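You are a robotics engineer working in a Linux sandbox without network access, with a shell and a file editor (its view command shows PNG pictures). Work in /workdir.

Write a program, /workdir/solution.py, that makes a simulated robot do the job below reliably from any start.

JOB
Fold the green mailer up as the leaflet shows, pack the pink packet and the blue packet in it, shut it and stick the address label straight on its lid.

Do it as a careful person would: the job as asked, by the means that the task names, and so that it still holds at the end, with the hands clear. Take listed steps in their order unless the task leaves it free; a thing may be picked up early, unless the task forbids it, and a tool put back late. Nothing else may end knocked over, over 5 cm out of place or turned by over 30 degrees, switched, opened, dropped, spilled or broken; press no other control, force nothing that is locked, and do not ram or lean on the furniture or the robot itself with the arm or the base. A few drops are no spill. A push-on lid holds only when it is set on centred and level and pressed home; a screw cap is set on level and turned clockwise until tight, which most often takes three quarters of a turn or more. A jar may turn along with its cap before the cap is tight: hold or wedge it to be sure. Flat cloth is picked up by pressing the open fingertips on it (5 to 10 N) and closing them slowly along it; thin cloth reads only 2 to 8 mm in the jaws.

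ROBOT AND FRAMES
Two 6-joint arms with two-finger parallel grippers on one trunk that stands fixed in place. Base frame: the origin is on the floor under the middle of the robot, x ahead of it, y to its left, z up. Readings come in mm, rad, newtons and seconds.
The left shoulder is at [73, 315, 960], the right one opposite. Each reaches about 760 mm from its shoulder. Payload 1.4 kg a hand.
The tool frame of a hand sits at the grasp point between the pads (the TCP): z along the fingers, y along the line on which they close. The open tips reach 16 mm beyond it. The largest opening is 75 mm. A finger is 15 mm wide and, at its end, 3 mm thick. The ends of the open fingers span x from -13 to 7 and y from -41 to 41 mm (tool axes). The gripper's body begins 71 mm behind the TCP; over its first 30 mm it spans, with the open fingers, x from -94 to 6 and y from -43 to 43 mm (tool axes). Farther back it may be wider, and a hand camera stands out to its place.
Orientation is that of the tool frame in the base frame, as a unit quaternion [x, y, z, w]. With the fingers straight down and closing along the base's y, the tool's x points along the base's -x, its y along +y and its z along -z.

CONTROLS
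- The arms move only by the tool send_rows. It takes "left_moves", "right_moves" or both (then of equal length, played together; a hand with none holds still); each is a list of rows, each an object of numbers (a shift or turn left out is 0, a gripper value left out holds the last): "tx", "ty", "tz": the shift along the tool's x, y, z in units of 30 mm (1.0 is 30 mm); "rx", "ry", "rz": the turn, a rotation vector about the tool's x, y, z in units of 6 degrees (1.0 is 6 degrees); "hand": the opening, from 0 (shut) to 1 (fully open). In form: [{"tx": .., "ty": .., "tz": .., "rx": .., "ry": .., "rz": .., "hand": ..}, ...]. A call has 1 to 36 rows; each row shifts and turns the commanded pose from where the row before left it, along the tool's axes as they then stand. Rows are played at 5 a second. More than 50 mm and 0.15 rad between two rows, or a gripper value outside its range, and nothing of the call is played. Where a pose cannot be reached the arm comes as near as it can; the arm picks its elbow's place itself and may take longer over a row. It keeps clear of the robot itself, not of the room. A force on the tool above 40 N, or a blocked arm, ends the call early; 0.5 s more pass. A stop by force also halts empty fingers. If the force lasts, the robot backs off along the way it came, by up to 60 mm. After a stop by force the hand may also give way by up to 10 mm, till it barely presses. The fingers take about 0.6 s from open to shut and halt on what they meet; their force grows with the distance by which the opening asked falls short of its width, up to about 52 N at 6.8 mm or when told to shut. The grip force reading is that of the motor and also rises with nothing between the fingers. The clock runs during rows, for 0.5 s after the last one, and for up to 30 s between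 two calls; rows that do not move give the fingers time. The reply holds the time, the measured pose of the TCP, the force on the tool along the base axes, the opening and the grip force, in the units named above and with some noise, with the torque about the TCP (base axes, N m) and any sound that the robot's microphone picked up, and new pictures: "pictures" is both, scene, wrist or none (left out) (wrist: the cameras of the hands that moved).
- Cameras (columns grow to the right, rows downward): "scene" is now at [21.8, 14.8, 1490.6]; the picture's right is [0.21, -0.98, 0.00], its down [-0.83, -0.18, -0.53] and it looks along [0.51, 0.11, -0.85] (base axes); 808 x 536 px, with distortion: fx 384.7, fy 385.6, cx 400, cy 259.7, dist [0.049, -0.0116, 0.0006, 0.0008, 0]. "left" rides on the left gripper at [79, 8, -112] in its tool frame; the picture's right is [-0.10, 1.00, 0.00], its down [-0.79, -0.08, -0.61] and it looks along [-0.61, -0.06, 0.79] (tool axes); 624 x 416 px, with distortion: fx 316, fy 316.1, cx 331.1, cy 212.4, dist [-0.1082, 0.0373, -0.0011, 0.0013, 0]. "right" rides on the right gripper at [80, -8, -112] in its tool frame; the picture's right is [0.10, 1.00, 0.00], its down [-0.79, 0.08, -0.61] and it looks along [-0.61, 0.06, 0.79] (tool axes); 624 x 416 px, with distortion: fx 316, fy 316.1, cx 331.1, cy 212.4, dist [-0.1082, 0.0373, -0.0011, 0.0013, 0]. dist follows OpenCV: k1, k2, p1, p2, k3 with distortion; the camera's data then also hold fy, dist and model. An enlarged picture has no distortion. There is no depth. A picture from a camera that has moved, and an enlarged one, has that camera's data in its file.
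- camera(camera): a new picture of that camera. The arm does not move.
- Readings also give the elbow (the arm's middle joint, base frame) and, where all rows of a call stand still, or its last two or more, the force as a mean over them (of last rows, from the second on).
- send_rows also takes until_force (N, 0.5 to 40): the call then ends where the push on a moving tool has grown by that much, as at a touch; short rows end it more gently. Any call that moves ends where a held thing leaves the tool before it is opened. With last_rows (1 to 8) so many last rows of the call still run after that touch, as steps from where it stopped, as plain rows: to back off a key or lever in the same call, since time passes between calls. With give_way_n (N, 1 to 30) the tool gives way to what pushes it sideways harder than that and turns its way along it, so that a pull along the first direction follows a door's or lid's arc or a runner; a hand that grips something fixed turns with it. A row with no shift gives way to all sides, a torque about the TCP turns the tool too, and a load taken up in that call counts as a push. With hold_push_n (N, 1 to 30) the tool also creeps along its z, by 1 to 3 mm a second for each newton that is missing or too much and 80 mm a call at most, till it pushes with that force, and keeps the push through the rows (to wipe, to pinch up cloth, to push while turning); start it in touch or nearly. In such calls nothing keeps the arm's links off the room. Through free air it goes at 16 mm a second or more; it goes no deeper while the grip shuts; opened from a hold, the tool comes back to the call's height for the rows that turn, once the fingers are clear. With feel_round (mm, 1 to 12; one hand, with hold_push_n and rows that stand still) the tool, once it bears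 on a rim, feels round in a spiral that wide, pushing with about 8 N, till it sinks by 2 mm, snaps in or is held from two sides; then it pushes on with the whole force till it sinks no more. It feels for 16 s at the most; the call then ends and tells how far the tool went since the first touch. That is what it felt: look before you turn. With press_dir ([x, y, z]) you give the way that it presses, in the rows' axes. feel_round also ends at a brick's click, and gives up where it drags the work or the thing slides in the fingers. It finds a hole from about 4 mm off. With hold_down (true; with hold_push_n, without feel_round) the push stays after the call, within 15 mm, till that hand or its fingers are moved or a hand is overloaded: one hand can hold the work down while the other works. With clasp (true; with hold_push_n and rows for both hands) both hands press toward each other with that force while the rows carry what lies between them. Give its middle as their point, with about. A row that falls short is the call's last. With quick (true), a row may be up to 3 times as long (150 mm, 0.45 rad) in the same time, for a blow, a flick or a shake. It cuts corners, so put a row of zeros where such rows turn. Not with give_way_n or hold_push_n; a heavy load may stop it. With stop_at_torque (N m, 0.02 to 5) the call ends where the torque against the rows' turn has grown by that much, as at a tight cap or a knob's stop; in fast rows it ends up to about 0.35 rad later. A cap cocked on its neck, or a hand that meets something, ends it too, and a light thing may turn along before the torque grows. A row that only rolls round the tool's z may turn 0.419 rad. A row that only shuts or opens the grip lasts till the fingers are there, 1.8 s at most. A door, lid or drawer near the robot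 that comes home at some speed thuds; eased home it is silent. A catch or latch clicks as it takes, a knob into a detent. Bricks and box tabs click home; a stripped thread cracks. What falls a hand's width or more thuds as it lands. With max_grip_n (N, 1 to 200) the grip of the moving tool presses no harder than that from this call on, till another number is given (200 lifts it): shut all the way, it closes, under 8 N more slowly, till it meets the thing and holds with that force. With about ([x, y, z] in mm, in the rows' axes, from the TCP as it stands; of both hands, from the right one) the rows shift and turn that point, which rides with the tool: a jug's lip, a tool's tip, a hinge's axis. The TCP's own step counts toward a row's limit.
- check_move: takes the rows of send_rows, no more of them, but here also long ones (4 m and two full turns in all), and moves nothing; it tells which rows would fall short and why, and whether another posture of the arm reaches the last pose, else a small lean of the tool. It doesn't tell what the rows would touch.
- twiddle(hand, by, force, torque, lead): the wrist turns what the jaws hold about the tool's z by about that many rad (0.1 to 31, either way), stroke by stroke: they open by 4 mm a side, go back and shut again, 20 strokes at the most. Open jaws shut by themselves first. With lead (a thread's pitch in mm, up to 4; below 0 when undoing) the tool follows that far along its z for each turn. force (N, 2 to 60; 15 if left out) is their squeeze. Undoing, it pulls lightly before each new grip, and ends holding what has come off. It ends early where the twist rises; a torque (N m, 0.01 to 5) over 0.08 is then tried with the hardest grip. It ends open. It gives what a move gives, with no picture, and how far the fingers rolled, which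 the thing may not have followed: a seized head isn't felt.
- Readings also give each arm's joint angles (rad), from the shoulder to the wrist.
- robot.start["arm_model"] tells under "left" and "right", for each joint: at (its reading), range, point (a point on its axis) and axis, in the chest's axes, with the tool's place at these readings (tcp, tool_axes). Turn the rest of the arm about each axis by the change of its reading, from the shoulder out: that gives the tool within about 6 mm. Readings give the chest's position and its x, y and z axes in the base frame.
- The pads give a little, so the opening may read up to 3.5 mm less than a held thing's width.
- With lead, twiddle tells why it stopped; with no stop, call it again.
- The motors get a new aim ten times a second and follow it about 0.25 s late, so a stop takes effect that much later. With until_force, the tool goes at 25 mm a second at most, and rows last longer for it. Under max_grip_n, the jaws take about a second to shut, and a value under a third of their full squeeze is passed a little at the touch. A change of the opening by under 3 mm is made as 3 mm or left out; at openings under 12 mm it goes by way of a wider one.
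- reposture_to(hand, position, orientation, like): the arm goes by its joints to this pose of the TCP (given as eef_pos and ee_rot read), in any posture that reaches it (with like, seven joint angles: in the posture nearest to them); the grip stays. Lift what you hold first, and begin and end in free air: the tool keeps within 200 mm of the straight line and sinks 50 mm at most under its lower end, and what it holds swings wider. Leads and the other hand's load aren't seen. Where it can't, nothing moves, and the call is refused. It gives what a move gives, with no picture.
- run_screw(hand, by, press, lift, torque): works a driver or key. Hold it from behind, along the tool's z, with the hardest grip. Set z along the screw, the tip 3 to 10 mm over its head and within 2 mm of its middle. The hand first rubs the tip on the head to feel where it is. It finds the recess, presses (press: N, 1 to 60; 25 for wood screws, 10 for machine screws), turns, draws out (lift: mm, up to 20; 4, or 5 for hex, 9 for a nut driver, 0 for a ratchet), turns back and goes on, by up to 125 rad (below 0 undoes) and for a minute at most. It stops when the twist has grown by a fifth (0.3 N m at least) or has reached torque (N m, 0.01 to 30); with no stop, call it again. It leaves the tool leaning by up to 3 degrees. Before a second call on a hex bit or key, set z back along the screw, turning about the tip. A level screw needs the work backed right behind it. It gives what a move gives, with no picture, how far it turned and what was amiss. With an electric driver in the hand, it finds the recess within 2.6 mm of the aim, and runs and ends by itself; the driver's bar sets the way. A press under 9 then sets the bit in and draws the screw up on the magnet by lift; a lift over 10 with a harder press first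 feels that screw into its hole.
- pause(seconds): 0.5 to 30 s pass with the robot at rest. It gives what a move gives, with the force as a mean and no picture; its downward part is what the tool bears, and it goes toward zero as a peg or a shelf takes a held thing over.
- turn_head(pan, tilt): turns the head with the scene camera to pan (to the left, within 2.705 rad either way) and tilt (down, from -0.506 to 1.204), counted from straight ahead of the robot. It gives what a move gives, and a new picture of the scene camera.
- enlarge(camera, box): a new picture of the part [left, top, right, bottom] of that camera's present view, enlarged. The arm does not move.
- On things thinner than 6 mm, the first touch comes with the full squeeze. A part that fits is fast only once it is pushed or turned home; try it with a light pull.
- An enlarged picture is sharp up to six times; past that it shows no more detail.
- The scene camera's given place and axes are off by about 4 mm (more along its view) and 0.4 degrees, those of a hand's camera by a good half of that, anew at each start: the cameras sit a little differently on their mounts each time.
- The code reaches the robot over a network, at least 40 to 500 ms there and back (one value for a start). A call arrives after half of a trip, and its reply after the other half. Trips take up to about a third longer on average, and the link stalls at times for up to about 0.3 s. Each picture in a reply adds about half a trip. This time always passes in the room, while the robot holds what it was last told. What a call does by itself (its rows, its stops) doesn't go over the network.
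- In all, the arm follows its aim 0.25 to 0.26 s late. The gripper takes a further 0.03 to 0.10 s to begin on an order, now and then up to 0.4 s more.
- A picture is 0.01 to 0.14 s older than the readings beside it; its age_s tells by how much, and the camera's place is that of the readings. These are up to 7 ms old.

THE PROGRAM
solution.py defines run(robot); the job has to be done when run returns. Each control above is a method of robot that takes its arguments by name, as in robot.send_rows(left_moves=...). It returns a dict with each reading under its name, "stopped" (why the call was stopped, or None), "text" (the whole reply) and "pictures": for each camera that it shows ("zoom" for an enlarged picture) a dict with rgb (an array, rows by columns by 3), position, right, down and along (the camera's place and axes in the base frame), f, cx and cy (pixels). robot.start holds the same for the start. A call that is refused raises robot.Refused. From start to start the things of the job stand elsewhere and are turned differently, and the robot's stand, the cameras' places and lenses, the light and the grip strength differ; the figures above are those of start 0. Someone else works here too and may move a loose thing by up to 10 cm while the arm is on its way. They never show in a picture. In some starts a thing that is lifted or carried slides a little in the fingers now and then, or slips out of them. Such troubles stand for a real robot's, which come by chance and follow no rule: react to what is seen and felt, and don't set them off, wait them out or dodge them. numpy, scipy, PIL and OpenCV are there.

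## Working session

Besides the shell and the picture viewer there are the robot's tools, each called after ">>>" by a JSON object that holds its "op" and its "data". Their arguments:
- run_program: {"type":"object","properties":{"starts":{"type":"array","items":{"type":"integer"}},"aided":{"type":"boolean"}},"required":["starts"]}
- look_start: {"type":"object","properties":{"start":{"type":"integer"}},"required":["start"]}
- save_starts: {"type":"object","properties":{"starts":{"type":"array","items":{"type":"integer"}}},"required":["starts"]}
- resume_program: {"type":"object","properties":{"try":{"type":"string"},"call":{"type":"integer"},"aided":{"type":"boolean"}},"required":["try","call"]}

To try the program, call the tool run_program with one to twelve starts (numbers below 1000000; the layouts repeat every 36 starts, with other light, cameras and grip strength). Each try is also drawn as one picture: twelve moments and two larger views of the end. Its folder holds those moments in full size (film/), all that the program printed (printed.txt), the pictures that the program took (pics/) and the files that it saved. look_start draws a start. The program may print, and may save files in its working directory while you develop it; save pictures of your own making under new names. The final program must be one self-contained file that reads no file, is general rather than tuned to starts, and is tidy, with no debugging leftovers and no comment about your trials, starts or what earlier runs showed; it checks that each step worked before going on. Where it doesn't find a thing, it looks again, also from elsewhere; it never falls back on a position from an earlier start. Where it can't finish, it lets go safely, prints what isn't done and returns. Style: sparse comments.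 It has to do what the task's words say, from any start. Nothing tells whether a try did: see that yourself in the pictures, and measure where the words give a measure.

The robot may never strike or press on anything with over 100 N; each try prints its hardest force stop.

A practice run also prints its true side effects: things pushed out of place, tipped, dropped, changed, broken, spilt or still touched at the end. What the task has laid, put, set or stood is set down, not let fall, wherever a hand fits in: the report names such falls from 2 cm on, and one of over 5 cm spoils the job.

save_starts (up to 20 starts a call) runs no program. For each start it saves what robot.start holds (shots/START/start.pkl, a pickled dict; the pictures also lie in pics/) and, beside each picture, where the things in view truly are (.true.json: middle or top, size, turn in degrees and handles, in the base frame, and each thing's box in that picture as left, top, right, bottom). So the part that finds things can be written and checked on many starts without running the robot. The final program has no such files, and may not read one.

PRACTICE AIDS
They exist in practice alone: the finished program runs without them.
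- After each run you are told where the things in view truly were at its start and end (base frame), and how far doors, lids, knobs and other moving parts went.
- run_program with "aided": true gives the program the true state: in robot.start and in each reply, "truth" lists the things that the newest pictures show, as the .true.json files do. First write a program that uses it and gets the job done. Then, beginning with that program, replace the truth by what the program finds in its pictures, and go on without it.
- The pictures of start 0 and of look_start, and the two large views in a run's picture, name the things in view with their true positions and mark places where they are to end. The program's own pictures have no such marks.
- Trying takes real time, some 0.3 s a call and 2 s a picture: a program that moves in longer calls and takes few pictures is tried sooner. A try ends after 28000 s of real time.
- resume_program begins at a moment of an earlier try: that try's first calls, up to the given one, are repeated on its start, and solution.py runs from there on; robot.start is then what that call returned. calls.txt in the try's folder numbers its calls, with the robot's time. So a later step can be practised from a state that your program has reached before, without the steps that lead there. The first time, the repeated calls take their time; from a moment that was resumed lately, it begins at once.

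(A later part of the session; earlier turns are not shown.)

```bash
cd /workdir && wc -l src/*.py && cat src/fold.py
```

```text
   221 src/arrange.py
    79 src/blank.py
     5 src/cal25.py
   353 src/core.py
    74 src/dev.py
    79 src/dev2.py
   111 src/dev3.py
    15 src/e1.py
    44 src/e10.py
    23 src/e11.py
    52 src/e12.py
    20 src/e2.py
    22 src/e3.py
    29 src/e4.py
    57 src/e5.py
    13 src/e6.py
    35 src/e7.py
    18 src/e8.py
    23 src/e9.py
    82 src/ex.py
    14 src/f1.py
   375 src/fold.py
    21 src/g1.py
     6 src/g2.py
    30 src/g3.py
    21 src/h1.py
    20 src/h2.py
    20 src/k1.py
   113 src/label.py
   211 src/lid.py
    83 src/main.py
   186 src/mover.py
    98 src/pack.py
   102 src/plan.py
    63 src/shape.py
   249 src/sight.py
   237 src/survey.py
    39 src/t0.py
     1 src/x1.py
    19 src/x2.py
    13 src/x3.py
  3276 total
def rested(place, angles):
    return shifted(place, UP * (TABLE + CARD / 2 - apply(place, card_points(tuple(angles.items())))[:, 2].min()))


def squared(side):
    return {(part, side): 90 for part in ("outer", "top", "inner", "front ear", "back ear")}


def side_wall(side):
    return "base", *squared(side)


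PIN = [(20, -10, 45), (35, 15, 55), (0, -40, 30), (90, -20, 130)]
SQUEEZE = [(19, 12, 25), (-25, -45, -5)]
# The three crease angles of a side wall; the hand's lean and opening; its push on the card and toward the box.
ROLL = [(40, 0, 0, 55, 0, 0.8, 0), (58, 2, 1, 55, 0, 1.3, 0), (76, 3, 2, 55, 0, 1.5, 0), (90, 6, 5, 55, 0, 2.2, 0),
        (91, 8, 7, 55, 70, 2.3, 0), (92, 18, 15, 50, 70, 3.2, 0), (89, 30, 25, 45, 70, 3.4, -0.5), (85, 42, 35, 40, 70, 3.6, -0.3),
        (83, 54, 45, 34, 68, 3.8, 0), (83, 63, 55, 26, 60, 4.0, 1), (84, 70, 65, 18, 50, 4.0, 2.5), (86, 76, 72, 10, 38, 4.0, 3.5)]


class Folder(Arranger):
    def nudging(self, angles, panel, along, depth, R, opening=0.0, finger=0, free=1, moments=None):
< truncated lines 146-250 >
...(force=counter, axes=place[:3, [1, 0, 2]].T, free=1)
            return self.stage({left: Touch(lid, 0, force, crease, ("lid", ("wing", -1)), wall, 1), right: pinch}, angles, place)

        def taking(tilt, roll, yaw, pull, sag, *grips, swung=1.0):
            R = turn(UP, swung * yaw) @ turn([0, 1, 0], roll) @ turn([-1, 0, 0], tilt + 0.8 * roll + broken)
            angles = {**self.angles, "base": 0, "front": 85 - sag, "back": broken}
            return both(rested(self.place @ posed(R, [0, -59 - pull, 0], [0, -59, 0]), angles), angles, *grips)

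        def bending(angle, *grips):
            angles = {"front": np.interp(angle, [95, 157], [82, 66]), "back": angle, "lid": np.interp(angle, [95, 157], [0, -50])}
            return both(self.place, angles, *grips, loaded=True)

        def lowering(share, take, *grips):
            angles = {**take.angles, "front": 82, "back": 80}
            angles = {name: angle + share * (angles[name] - angle) for name, angle in take.angles.items()}
            return both(rested(blend(take.place, self.place, share), angles), angles, *grips, loaded=True)

        def stages(*settings):
            take, grips = taking(*settings), settings[5:]
            wide = take.hands[left]._replace(opening=WIDEST)
            eased = both(self.place, {"back": 92, "lid": -22}, *grips)
            out = backed(eased.hands[left], -85 * eased.hands[left].pose[:3, 2], opening=WIDEST)
            passed = [taking(*settings, swung=share)._replace(hands={}) for share in (0.35, 0.7)]
            passed += [stage._replace(hands={right: stage.hands[right]})
                       for stage in (lifting(58, *grips[:2], 0, 0, 0), taking(*settings, swung=0))]
            reaching = [take._replace(hands={**take.hands, left: t}) for t in (wide, backed(wide, -85 * take.place[:3, 0]))]
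            pulling = [lowering(0.35, take, *grips), lowering(0.7, take, *grips), bending(110, *grips), bending(157, *grips)]
            return [*reaching, *pulling, eased._replace(hands={left: out}), *passed]

        hang_ranges = [(5, -5, 30), (15, 0, 35), (0, -40, 40), (0, -60, 100), (15, 0, 30)]
        grip_ranges = [(10, -30, 50), (25, -10, 45), (180, 160, 205), (20, -10, 40)]
        settings = self.prepare("raise the back wall", stages, hang_ranges + grip_ranges)
        grips = settings[5:]
        pin = self.plan("break the back crease", lambda *s: [lifting(a, *grips[:2], *s) for a in (tipped_by, 58)],
                        [(40, 15, 60), (0, -30, 40), (60, -30, 130)])
        first = lifting(tipped_by, *grips[:2], *pin).hands
        self.grasp(right, first[right], -60 * first[right].pose[:3, 2], check=self.glance)
        self.press({left: first[left]}, -70 * first[left].pose[:3, 2])
        self.guide([{right: lifting(a, *grips[:2], *pin).hands[right]} for a in np.linspace(tipped_by + 8, 58, 6)], limit=3)
        self.snap("broken")
        self.glide(*[{right: backed(lifting(a, *grips[:2], *pin).hands[right], NONE)} for a in (48, 39, broken)])
        target, rests, eased = self.place, self.angles, lifting(broken, *grips[:2], *pin)
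        drawn, take = taking(*settings, swung=0), taking(*settings)
        try:
            self.angles = eased.angles
            self.leave(left, -90 * first[left].pose[:3, 2])
            self.rest(left)
            self.glide(*[{right: stage.hands[right]._replace(force=0.4 * UP)} for stage in (drawn, take)])
            self.settle(right, tries=1)
            if right.opening < 1:
                raise Failed("the blank slipped from the fingers")
            self.place, self.angles = take.place, take.angles
            hanging = fit_card(self.card_view(take.place), take.place, take.angles, right.pose[:3, 3])
            self.noted("glance", self.seen, hanging)
            self.noted("lid off", (inverse(take.hands[left].pose) @ both(hanging.place, hanging.angles, *grips).hands[left].pose)[:3, 3])
            if sound(hanging):
                self.place, self.angles = hanging.place, hanging.angles
            self.grasp(left, both(self.place, {}, *grips).hands[left], -85 * take.place[:3, 0], WIDEST)
        except Failed:
            self.withdraw(left)
            if right.opening >= 1:
                self.glide({right: drawn.hands[right]}, {right: backed(eased.hands[right], NONE)}, step=8)
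            raise
        finally:
            self.place, self.angles = target, rests
        self.glide(*[lowering(share, take, *grips).hands for share in np.linspace(0.1, 1, 10)])
        self.snap("down")
        self.angles.update({"base": 0, "back": 92, "lid": -22, ("back ear", 1): -22, ("back ear", -1): -22})
        self.guide([bending(angle, *grips).hands for angle in (90, 104, 118, 130, 140, 149, 157)], limit=4, give=10, optional=2)
        self.snap("bent")
        self.robot.pause(seconds=18)
        rest = both(target, {}, *grips).hands
        self.glide(rest, rows=8)
        self.leave(left, -85 * rest[left].pose[:3, 2], WIDEST)
        self.leave(right, 65 * UP, 30)

    def fold_ear(self, wall, side):
        arm, ear, way = self.hand(side), (wall + " ear", side), 1 if wall == "back" else -1
        start = self.angles[ear]

        def touch(angle, right, back, spin, swing):
            R = turn(UP, -side * way * swing * (1 - angle / 145)) @ leaning(right, back, spin, side)
            push = self.nudging({ear: angle, wall: upright(angle)}, ear, way * 81, np.interp(angle, [0, 50], [17, 20]), R)
            return push._replace(force=0.85 * push.force - UP * np.interp(angle, [60, 110], [0, 1.2]))

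        def upright(angle):
            return np.interp(angle, [0, 60], [self.angles[wall], 90])

        def stages(*settings):
            first, holder = touch(start, *settings[:4]), self.pinning(-side, *settings[4:])
            return [self.stage({arm: backed(first, 30 * first.axes[1] - 10 * first.axes[0]), **holder})] + [
                self.stage({arm: touch(a, *settings[:4]), **holder}, {ear: a, wall: upright(a)}) for a in (start, 40, 90, 145)]

        leans = [(45, 25, 72), (-10, -35, 35), (-40, -100, 130), (0, -30, 30)]
        others = [(*lean, *(liked for liked, _, _ in PIN)) for lean in ((50, 0, -80, 0), (65, 0, 20, 0))]
        lean, pin = np.split(np.array(self.prepare("fold an ear", stages, leans + PIN, others)), 2)
        self.press(self.pinning(-side, *pin))
        self.glance()
        first = touch(start, *lean)
        self.approach(arm, backed(first, -10 * first.axes[0]), 30 * first.axes[1])
        self.guide([{arm: touch(angle, *lean)} for angle in np.linspace(start, 145, 11)[1:]], limit=3, give=1.5, astray=15)
        self.robot.pause(seconds=6)
        self.snap("ear", arm.name)
        self.angles[ear] = self.angles[wall] = 82
        last = touch(62, *lean)
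        self.glide(*[{arm: touch(angle, *lean)} for angle in (125, 105, 85)], {arm: backed(last, NONE)})
        self.leave(arm, -30 * last.pose[:3, 2])
        self.rest(arm)
        self.leave(self.hand(-side), 70 * UP)

    def rock(self, side):
        """Bend a side flap up by tipping the box onto it."""
        arm = self.hand(side)

        def rocked(angle, u, slant, wall=self.angles["front"]):
            place = self.place @ tipped([side * 88.5, 0, CARD / 2], [0, side, 0], angle)
            grip = self.front_grip(place, {"front": wall}, u, slant, side)
            edge = apply(inverse(grip.pose) @ self.place, [side * 135, -50, 0])
            return self.stage({arm: grip._replace(force=-UP * min(4.5, angle / 4), at=edge)}, {("outer", side): angle}, place)

        most, *grip = self.prepare("tip the box", lambda most, *grip: [rocked(a, *grip) for a in (0, most / 2, most)],
                                   [(64, 50, 66), (0, -45, 45), (-10, -35, 25)])
        level, angles = rocked(0, *grip).hands[arm], np.linspace(0, most, 7)
        self.grasp(arm, level, -60 * level.pose[:3, 2], 30, self.glance)
        self.glide(*[rocked(angle, *grip).hands for angle in angles[1:]])
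        self.snap("rocked")
        self.robot.pause(seconds=4)
        self.glide(*[{arm: backed(rocked(angle, *grip).hands[arm], NONE)} for angle in angles[-2::-1]], rocked(0, *grip, 92).hands)
        self.angles["outer", side] = sprung_back(most)
        self.leave(arm, 65 * UP, 30)

    def stand_back(self):
        """Draw the back wall upright by one of its ears, so that they lie low enough for the side walls to fold over them."""
        def drawn(angle, push, side, slant):
            ear = "back ear", side
            pose = self.place @ panel_pose(ear, {**self.angles, "back": angle}) @ gripping(side * 113, 97, -90 - side * slant, -side)
            return self.stage({self.hand(side): Touch(pose, force=-push * UP, on=(ear,))}, {"back": angle})

        def stages(*grip):
            first = drawn(start, 0, *grip)
            return [first._replace(hands={arm: t._replace(opening=30) for arm, t in first.hands.items()}), drawn(91, 3, *grip)]

        start = self.angles["back"]
        open_sides = [(side,) for side in (1, -1) if self.angles["top", side] < 20]
        grip = self.prepare("stand the back wall up", stages, [(25, 5, 45)], ways=open_sides)
        (arm, first), = drawn(start, 0, *grip).hands.items()
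        self.grasp(arm, first, -55 * first.pose[:3, 2], 30, self.glance)
        self.glide(drawn(91, 3, *grip).hands, rows=6)
        self.snap("stood", arm.name)
        self.angles["back"] = 89
        self.leave(arm, -55 * arm.goal[:3, 2], 24)

    def roll_side(self, side):
        """Raise a side flap and roll it over the ears; one that is curled already is held upright by the outer finger."""
        arm = self.hand(side)
        outer, top, inner = (("outer", side), ("top", side), ("inner", side))
        curled = self.angles[top] + self.angles[inner] > 55

        def rolled(wall, strip, fold, lean, opening, push, inward, v, back, *pin):
            angles, R = {outer: wall, top: strip, inner: fold}, leaning(lean, back, 0, side)
            if push is None:
                touch = self.nudging(angles, outer, v, 25, R, opening, -side)
            else:
                touch = self.nudging(angles, inner, v, 22, R, opening, side, 1 + (strip > 25))
                touch = touch._replace(force=push * touch.axes[0] - inward * side * self.place[:3, 0])
            return self.stage({arm: touch._replace(on=(outer, top, inner)), **self.pinning(-side, *pin)}, angles)

        def stages(*settings):
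            first, *later = (rolled(*course[i], *settings) for i in (0, len(course) // 3, -5, -3, -1))
            before = backed(first.hands[arm], away - 8 * first.hands[arm].axes[0])
            return [self.stage({**first.hands, arm: before}), *later, *self.locking(side, *settings)]

        start, away = [self.angles[part] for part in (outer, top, inner)], 32 * side * self.place[:3, 0]
        if curled:
            course = [(wall, *start[1:], 55, 72, None, 0) for wall in np.linspace(min(start[0], 70), 88, 5)]
            course += [(92, *state, None, 0) for state in ((57, 22, 45, 58), (60, 35, 30, 52), (65, 52, 15, 44), (72, 65, 8, 36))]
        else:
            course = [(*start, 55, 0, 0, 0)]
            course += [(state[0], *np.maximum(state[1:3], start[1:]), *state[3:]) for state in ROLL if state[0] > min(start[0] + 5, 80)]
        settings = self.prepare("roll a side wall", stages, SQUEEZE + PIN)
        self.press(self.pinning(-side, *settings[2:]))
        self.glance()
        steps = [{arm: rolled(*state, *settings).hands[arm]} for state in course]
        self.approach(arm, backed(steps[0][arm], -8 * steps[0][arm].axes[0]), away)
        upright, self.clicks = 5 if curled else -7, 0
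        self.guide(steps[1:upright], limit=1)
        self.snap("up", arm.name)
        self.guide(steps[upright:-3], limit=3)
        self.snap("over", arm.name)
        self.guide(steps[-3:], limit=3)
        self.snap("rolled", arm.name)
        self.lock_side(side, *settings[:2])

    def retake_side(self, side):
        """Take a side wall that stands doubled but unlocked from above, and lock it."""
        self.angles.update({("top", side): 78, ("inner", side): 102})
        v, back, *pin = self.prepare("take a side wall", partial(self.locking, side), SQUEEZE + PIN)
        self.press(self.pinning(-side, *pin))
        self.glance()
        astride = self.squeezing(side, v, back, 0, 0)._replace(opening=42)
        self.approach(self.hand(side), astride, -60 * astride.pose[:3, 2])
        self.lock_side(side, v, back)

    def locked(self, side):
        return self.angles["inner", side] == 90

    def squeezing(self, side, v, back, lean, lift):
        pose = self.place @ posed(leaning(lean, back, 0, side), [side * 90, v, 26], TIP - [0, side * 4.5, 0])
        return Touch(pose, 0, lift * UP, on=side_wall(side))

    def seating(self, side, push, opening=0):
        return Touch(self.place @ posed(leaning(0, -49, 0, side), [side * 85.5, -44, 67], PALM), opening, -push * UP, PALM, side_wall(side))

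    def locking(self, side, v, back, *pin):
        touches = self.squeezing(side, v, back, 22, 4), backed(self.seating(side, 0), 12 * UP, force=-28 * UP)
        return [self.stage({self.hand(side): touch, **self.pinning(-side, *pin)}, squared(side)) for touch in touches]

    def lock_side(self, side, v, back):
        """Squeeze the rolled flap into a double wall, ease its tabs over the floor, and press them home with the palm."""
        arm, level = self.hand(side), self.squeezing(side, v, back, 0, -1)
        self.glide({arm: level}, rows=6, max_grip_n=200)
        self.noted("shut", 10 * arm.opening, self.hand(-side).force)
        for lean in (8, 12, 16, 22, 28):
            if not 11 < arm.opening < 32:
                break
            self.glide({arm: self.squeezing(side, v, back, lean, 4)}, rows=4)
            self.noted("lean", lean, 10 * arm.opening, self.hand(-side).force, arm.force)
            self.glide({arm: level}, rows=4)
            self.noted("level", 10 * arm.opening, self.hand(-side).force)
        self.snap("squeezed", arm.name)
        if not 6 < arm.opening < 12:
            raise Failed("a side wall does not close")
        self.hold(arm, 3, 0, max_grip_n=9)
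        self.glide({arm: self.seating(side, 10)}, rows=8)
        for push in (24, 27, 30):
            self.glide({arm: self.seating(side, push)}, rows=5)
            self.noted("seat", push, arm.miss(PALM), arm.force)
            if self.clicks:
                break
        self.snap("clicked", arm.name)
        self.glide({arm: self.seating(side, 24, 14)}, {arm: self.seating(side, 24, 20)}, {arm: self.seating(side, 0, 20)}, rows=3)
        self.glide({arm: backed(self.seating(side, 0, 20), 75 * UP)}, max_grip_n=200)
        if not self.clicks:
            raise Failed("the tabs of a side wall did not click")
        self.angles.update(squared(side))
        if self.locked(-side):
            self.angles.update(front=90, back=90)
        self.rest(arm)
        self.leave(self.hand(-side), 70 * UP)
```

```bash
cd /workdir && cat src/pack.py src/main.py
```

```text
FINGERTIP = [(0, -90, 90), (0, -20, 25), (0, -20, 20)]


def fingertip(arm, point, yaw=0.0, pitch=0.0, roll=0.0):
    """Shut fingers on a point, with the wrist right above it as far as the arm reaches."""
    out = point - arm.shoulder
    R = attitude(math.degrees(math.atan2(out[1], out[0])), pitch + np.interp(math.hypot(*out[:2]), [430, 650], [10, 50]), roll)
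    return Touch(posed(R @ turn(UP, yaw), point), near=25)


def packet_grip(pose, pitch, opening=0.0):
    grip = posed(attitude(0, pitch), [6 * sin(pitch), 0, 5 * abs(sin(pitch)) - 4])
    return Touch(pose @ grip, opening, on=("base", ("inner", -1), ("outer", -1)))


class Carrier(Surveyor):
    """Carries the packets."""

    def rake(self, colour):
        """Draw a packet that can't be gripped where it lies toward the open, with a fingertip on its far half."""
        start = self.loose[colour]
        arm = self.hand(-start[1, 3])
        goal = self.place[:2, 3] if self.in_box(start) else [400, arm.side * max(260, 240 + arm.side * self.place[1, 3])]
        way, length = unit([*goal - start[:2, 3], 0]), min(70, math.dist(goal, start[:2, 3]))
        top = apply(start, [22 * np.sign(-way @ start[:3, 0]), 0, 9])
        ends = top, top + length * way
        self.furnish(colour)
        lean = self.plan(f"reach the {colour} packet", lambda *s: [self.stage({arm: fingertip(arm, p, *s)}) for p in ends], FINGERTIP)
        self.furnish()
        first, last = (fingertip(arm, point, *lean)._replace(force=pull * way - 4 * UP) for point, pull in zip(ends, (0, 2)))
        self.press({arm: first})
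        self.glide({arm: last}, step=6)
        self.leave(arm, 40 * UP)
        self.rest(arm)

    def carry(self, colour, course, ranges, plan):
        """Take the packet low over the table and through the poses that course(*settings) gives, and set it down at the last."""
        start = self.find(colour)
        lift = 80 if self.in_box(start) else 26

        def touches(taken, laid, pitch, *settings):
            first = start @ frame(turn(UP, taken))
            poses = [first, shifted(first, lift * UP)] + [T @ frame(turn(UP, laid)) for T in course(*settings)]
            grips = [packet_grip(T, pitch, 52) for T in poses]
            ends = [grips[0]._replace(opening=68), grips[-1]._replace(opening=57)]
            return [backed(ends[0], -45 * ends[0].pose[:3, 2]), ends[0], *grips[1:], ends[1], backed(ends[1], -75 * ends[1].pose[:3, 2])]

        def stages(side, *settings):
            return [self.stage({self.hand(side): touch}) for touch in touches(*settings)]

        def twist(way):
            side, *turns = way
            middle = [liked for liked, _, _ in ranges]
            return sum(abs(self.hand(side).solve(t.pose)[5]) for t in touches(*turns, 0, *middle)[1::3]) + 3 * (side * start[1, 3] > 0)

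        self.furnish(colour)
        ways = sorted(((side, taken, laid) for side in (-1, 1) for taken in (0, 180) for laid in (0, 180)), key=twist)[:3]
        try:
            settings = plan(f"carry the {colour} packet", stages, [(15, -35, 50)] + ranges, ways=ways)
        except NoRoom:
            self.rake(colour)
            raise
        arm, (above, around, *held, opened, clear) = self.hand(settings[0]), touches(*settings[1:])
        self.furnish()
        self.rest(self.hand(arm.side))
        self.travel(arm, above)
        self.settle(arm, tries=2)
        view = self.hand_view(arm)
        seen, score = match(view, packet_clues(colour), start, range(-30, 31, 3), 40, 2)
        self.noted("hover", colour, view, seen, score)
        if score < 0.25 or gap(seen, start)[0] > 14:
            raise Failed(f"the {colour} packet was moved")
        self.glide({arm: around}, step=8)
        self.hold(arm, 1, 0, max_grip_n=6)
        for i, touch in enumerate(held):
            if not 12 < arm.opening < 56:
                raise Failed(f"the {colour} packet is not in the fingers")
            try:
                self.glide({arm: touch._replace(opening=0)}, step=7 if touch is held[-1] else 15)
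                if len(held) - i in (2, 3):
                    self.settle(arm, tries=3)
            except Failed:
                self.glide(*[{arm: passed._replace(opening=0)} for passed in [around, *held[:i]][::-1]], step=10)
                raise
        kept = arm.opening > 12
        self.snap("set", arm.name)
        self.noted("set", arm.miss())
        self.hold(arm, 2, opened.opening / WIDEST)
        self.glide({arm: clear}, step=10, max_grip_n=200)
        self.loose[colour] = course(*settings[4:])[-1]
        self.furnish()
        self.rest()
        self.find(colour)
        if not kept:
            raise Failed(f"the {colour} packet slipped from the fingers")

    def in_box(self, pose, width=88):
        return self.angles["inner", 1] > 80 and (np.abs(apply(inverse(self.place) @ pose, PACKET)[:, :2]) < [width, 66]).all()
SIDES = {1: "right", -1: "left"}
# A computation that breaks down on a poor picture fails its step like any other mishap.
MISHAPS = Failed, ValueError, IndexError, cv2.error


class Worker(Labeller):
    def __init__(self, robot):
        super().__init__(robot)
        self.tries = Counter()

    def remaining(self):
        """The steps still to be done, each with its name and the creases that it works on, or None if the next follows at once."""
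        angles = self.angles
        if not self.sightings:
            yield "find the things", self.calibrate, []
        if len(self.contacts) < 2:
            yield "lay the blank out", self.lay_out, []
        if angles["front"] < 12.5 - 1.5 * self.tries["lift the front wall"]:
            yield "lift the front wall", self.lift_front, ["front"]
        for wall, action, more in (("front", self.raise_front, []), ("back", self.raise_back, ["base"])):
            if angles[wall] < (76 if angles["back"] < 40 else 66) and max(angles[wall + " ear", side] for side in SIDES) < 40:
                yield f"raise the {wall} wall", action, [*more, wall, (wall + " ear", 1), (wall + " ear", -1)]
        for side in (-1, 1):
            for wall in ("back", "front"):
                if angles[wall + " ear", side] < 65 and angles["outer", side] < 15:
                    yield f"fold the {SIDES[side]} {wall} ear", partial(self.fold_ear, wall, side), [(wall + " ear", side)]
        for side in (1, -1):
            bent = angles["outer", side] > 19 - 3 * self.tries[f"bend the {SIDES[side]} side up"]
            stooping = angles["back"] < (82 if bent else 86) - 3 * self.tries["stand the back wall up"]
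            if stooping and angles["top", -1] < 20:
                yield "stand the back wall up", self.stand_back, []
            if not bent:
                yield f"bend the {SIDES[side]} side up", partial(self.rock, side), [("outer", side)]
            if not self.locked(side):
                action = self.retake_side if angles["outer", side] > 78 else self.roll_side
                yield f"lock the {SIDES[side]} side", partial(action, side), [("top", side)]
        for colour in PACKETS:
            if colour not in self.packed:
                yield f"pack the {colour} packet", partial(self.pack, colour), []
        if angles["lid"] < 61:
            for name, flap, side in (("right wing", ("wing", 1), 1), ("left wing", ("wing", -1), -1), ("tuck flap", "tuck", -1)):
                if angles[flap] < 40 and angles["lid"] < 3 and not self.wings_in:
                    yield f"crease the {name}", partial(self.crease, flap, side), [flap]
            for side in SIDES:
                if side not in self.wings_in:
                    yield f"fold the {SIDES[side]} wing in", partial(self.flatten_wing, side), ["lid"]
            yield "tuck the lid in", self.shut_lid, ["lid", "tuck"]
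        if angles["lid"] < 90:
            yield "press the lid shut", self.press_lid, ["lid"]
        if not self.label_hold:
            yield "take the label", self.take_label, None
        if not self.label_laid:
            yield "stick the label on", self.lay_label, []
        if not self.label_rubbed:
            yield "rub the label down", self.rub_label, []

    def work(self):
        while step := next(self.remaining(), None):
            name, action, creases = step
            self.tries[name] += 1
            if self.tries[name] > 5:
                raise Failed(f"five tries to {name} have failed")
            self.noted("step", name)
            try:
                action()
                if creases is None:
                    continue
                self.rest()
            except (*MISHAPS, self.robot.Refused) as failure:
                print(f"Could not {name}: {failure}.")
                self.noted("failed", failure)
                self.withdraw(*self.arms)
                creases = dict.fromkeys([*(creases or []), "lid"])
            self.look(*creases)


def run(robot):
    worker = Worker(robot)
    try:
        worker.work()
    except (*MISHAPS, robot.Refused) as failure:
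        worker.withdraw(*worker.arms)
        print(f"Stopped, as {failure}. Not done: {', '.join(name for name, _, _ in worker.remaining())}.")
```

```bash
cd /workdir && sed -n 20,135p src/fold.py
```

```text
class Folder(Arranger):
    def nudging(self, angles, panel, along, depth, R, opening=0.0, finger=0, free=1, moments=None):
        """A fingertip on a panel's outer face, `depth` in from its edge, holding its crease at that angle."""
        angles = {**self.angles, **angles}
        _, crease, away, _ = PANELS[panel]
        T = panel_pose(panel, angles)
        out, normal = T[:3, :2] @ away, T[:3, 2]
        edge = apply(T, [*(crease + np.multiply(away, panel_size(panel)[1]) + along * np.abs(away[::-1])), 0])
        flanks = np.concatenate([(FINGER[4:8] * [1, s, 1] - TIP) @ R.T for s in ([finger] if finger else [1, -1])])
        ride = np.clip(np.arctan2(flanks @ normal, flanks @ out).max(), 0, 1.2) if R[:, 2] @ out < 0 else 0
        corner = 5.5 * abs(R[:, 0] @ normal) + (1.2 if finger else 2.5) * abs(R[:, 1] @ normal)
        tip = edge - depth * (math.cos(ride) * out + math.sin(ride) * normal) - corner * normal
        contact = edge if ride else tip
        moments = {panel: crease_moment(panel, angles[panel], self.angles[panel]), **(moments or {})}
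        levers = np.array([cross(axis, contact - point) for point, axis in (crease_line(name, angles) for name in moments)])
        force = np.linalg.solve(levers.T @ levers + 60 * np.eye(3), levers.T @ list(moments.values()))
        at, turned = TIP + [0, finger * (opening / 2 + 1.2), 0], self.place[:3, :3]
        axes = np.array([normal, out, cross(normal, out)]) @ turned.T
        return Touch(self.place @ posed(R, tip, at), opening, turned @ force, at, (), axes, free, depth + 10)

    def pinning(self, side, u, right, back, spin):
        pose = self.place @ posed(leaning(right, back, spin, side), [side * u, 0, CARD + 2])
        return {self.hand(side): Touch(pose, force=-20 * UP, near=25)}

    def lift_front(self):
        """With one fingertip pressed on the base and the other against the front wall's edge, tip the hand till the crease gives."""
        def spanning(tilt, finger, v, height, push, side, u, lean):
            at = TIP + [0, side * finger * 36.5, 0]
            pose = self.place @ posed(turn([-1, 0, 0], tilt) @ leaning(lean, 0, 90, side), [side * u, v, height + 5 * abs(sin(lean))], at)
            return {self.hand(side): Touch(pose, 72, -push * UP, at, ("base", "front"))}

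        states = (-6, 1, -131, 44, 0), (-2.5, -1, -45, 3, 23), (29, -1, -45, 3, 23)
        way = self.prepare("lift the front wall", lambda *s: [self.stage(spanning(*state, *s)) for state in states],
                           [(45, 28, 65), (0, -10, 30)], ways=[(1,), (-1,)])
        arm = self.hand(way[0])
        self.approach(arm, spanning(-6, 1, -131, 4, 0, *way)[arm], 40 * UP, self.glance)
        self.glide(spanning(-6, 1, -130, 0, 0.5, *way), spanning(-6, 1, -118, 0.5, 0, *way), step=2)
        self.settle(arm, tries=1)
        self.snap("nudged", arm.name)
        level = spanning(*states[1], *way)[arm]
        self.glide({arm: backed(level, NONE)}, {arm: level._replace(at=0.83 * level.at + 0.17 * TIP)}, rows=4)
        self.hold(arm, 3, 0, max_grip_n=14)
        self.snap("shut", arm.name)
        if arm.opening < 55:
            raise Failed("the finger missed the front wall's edge")
        with suppress(Failed):
            self.glide(*[{arm: spanning(tilt, *states[2][1:], *way)[arm]._replace(opening=0)} for tilt in range(2, 30, 3)])
        self.snap("tipped", arm.name)
        self.hold(arm, 2, 1)
        self.glide(spanning(24, -1, -45, 6, 0, *way), spanning(10, -1, -52, 55, 0, *way), rows=3, max_grip_n=200)
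        self.angles["front"] = 10

    def raise_front(self):
        left, right = self.arms

        def pushed(angle, u, entry, lean, back, *pin):
            lean, depth = np.interp(angle, [22, 80], [entry, lean]), np.interp(angle, [3, 16, 35, 60], [0, 8, 8, 15])
            touch = self.nudging({"front": angle}, "front", u, depth - 6 * abs(sin(lean)) * (angle < 20), leaning(lean, back, 90), 32, 1)
            held = Touch(self.place @ posed(leaning(*pin, -1), [-18, 32, CARD + 2]), force=-20 * UP, near=25)
            return self.stage({right: touch, left: held}, {"front": angle})

        def stages(*settings):
            course = [pushed(angle, *settings) for angle in (rest, 90, 158)]
            before = [backed(course[0].hands[right], height * UP - 10 * self.place[:3, 1]) for height in (55, 0)]
            return [self.stage({**course[0].hands, right: touch}) for touch in before] + course

        rest = self.angles["front"]
        settings = self.prepare("raise the front wall", stages, [(35, 20, 55), (0, -15, 15), (25, 0, 45), (-30, -45, -25)] + PIN[1:])
        first = pushed(rest, *settings).hands
        self.press({left: first[left]})
        self.glance()
        first = pushed(rest, *settings).hands
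        self.approach(right, backed(first[right], -10 * self.place[:3, 1]), 45 * UP)
        self.glide({right: first[right]}, step=4)
        self.guide([{right: pushed(a, *settings).hands[right]} for a in (*range(22, 143, 12), 150, 158) if a > rest],
                   give=4, astray=11.5, optional=2)
        self.snap("front", "right")
        self.robot.pause(seconds=18)
        self.angles.update({"front": 93, ("front ear", 1): -22, ("front ear", -1): -22})
        free = backed(pushed(85, *settings).hands[right], NONE)
        self.glide({right: pushed(128, *settings).hands[right]}, {right: free}, {right: backed(free, -45 * free.pose[:3, 2])}, rows=3)
        self.leave(left, 80 * UP)

    def raise_back(self):
        """Break the back crease by lifting the base, take the lid while it hangs in the air, and pull the back wall over by it."""
        left, right = self.arms
        broken, tipped_by = 30.0, min(45, self.angles["base"])

        def lifting(angle, u, slant, *pin):
            angles = {"base": angle, "back": angle, "front": np.interp(angle, [tipped_by + 10, 58], [self.angles["front"], 46])}
            axes = (self.place @ panel_pose("base", angles))[:3, [2, 1, 0]].T
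            force = axes[0] * (crease_moment("back", angle, tipped_by) / 118 + 0.2)
            held = Touch(self.place @ posed(leaning(*pin, -1), [-45, 76, CARD + 2]), force=-14 * UP, near=25)
            pinch = self.front_grip(self.place, angles, u, slant)._replace(force=force, axes=axes, free=1)
            return self.stage({right: pinch, left: held}, angles)

        def both(place, angles, u, slant, v, skew, loaded=False):
            angles = {**self.angles, "base": 0, **angles}
            lid = place @ panel_pose("lid", angles) @ gripping(-62.5, v, -skew)
            crease = apply(inverse(lid) @ place, crease_line("lid", angles)[0] + [u, 0, 0])
            wall = (place @ panel_pose("back", angles))[:3, [2, 1, 0]].T
            bend = crease_moment("back", angles["back"], broken) + np.interp(angles["back"], [140, 157], [0, 130])
            unbend = crease_moment("lid", angles["lid"], 0)
            pushes = [(bend - unbend) / 63, min(-bend / 118 - 0.5, (bend - unbend) / 63 * cos(angles["back"]))]
            force = np.linalg.lstsq([wall[0], place[:3, 2]], pushes, rcond=None)[0] * loaded
            counter = -force * [1, 1, angles["back"] < 80] - loaded * UP * (angles["back"] >= 80)
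            pinch = self.front_grip(place, angles, u, slant)._replace(force=counter, axes=place[:3, [1, 0, 2]].T, free=1)
            return self.stage({left: Touch(lid, 0, force, crease, ("lid", ("wing", -1)), wall, 1), right: pinch}, angles, place)

        def taking(tilt, roll, yaw, pull, sag, *grips, swung=1.0):
            R = turn(UP, swung * yaw) @ turn([0, 1, 0], roll) @ turn([-1, 0, 0], tilt + 0.8 * roll + broken)
            angles = {**self.angles, "base": 0, "front": 85 - sag, "back": broken}
            return both(rested(self.place @ posed(R, [0, -59 - pull, 0], [0, -59, 0]), angles), angles, *grips)

        def bending(angle, *grips):
```

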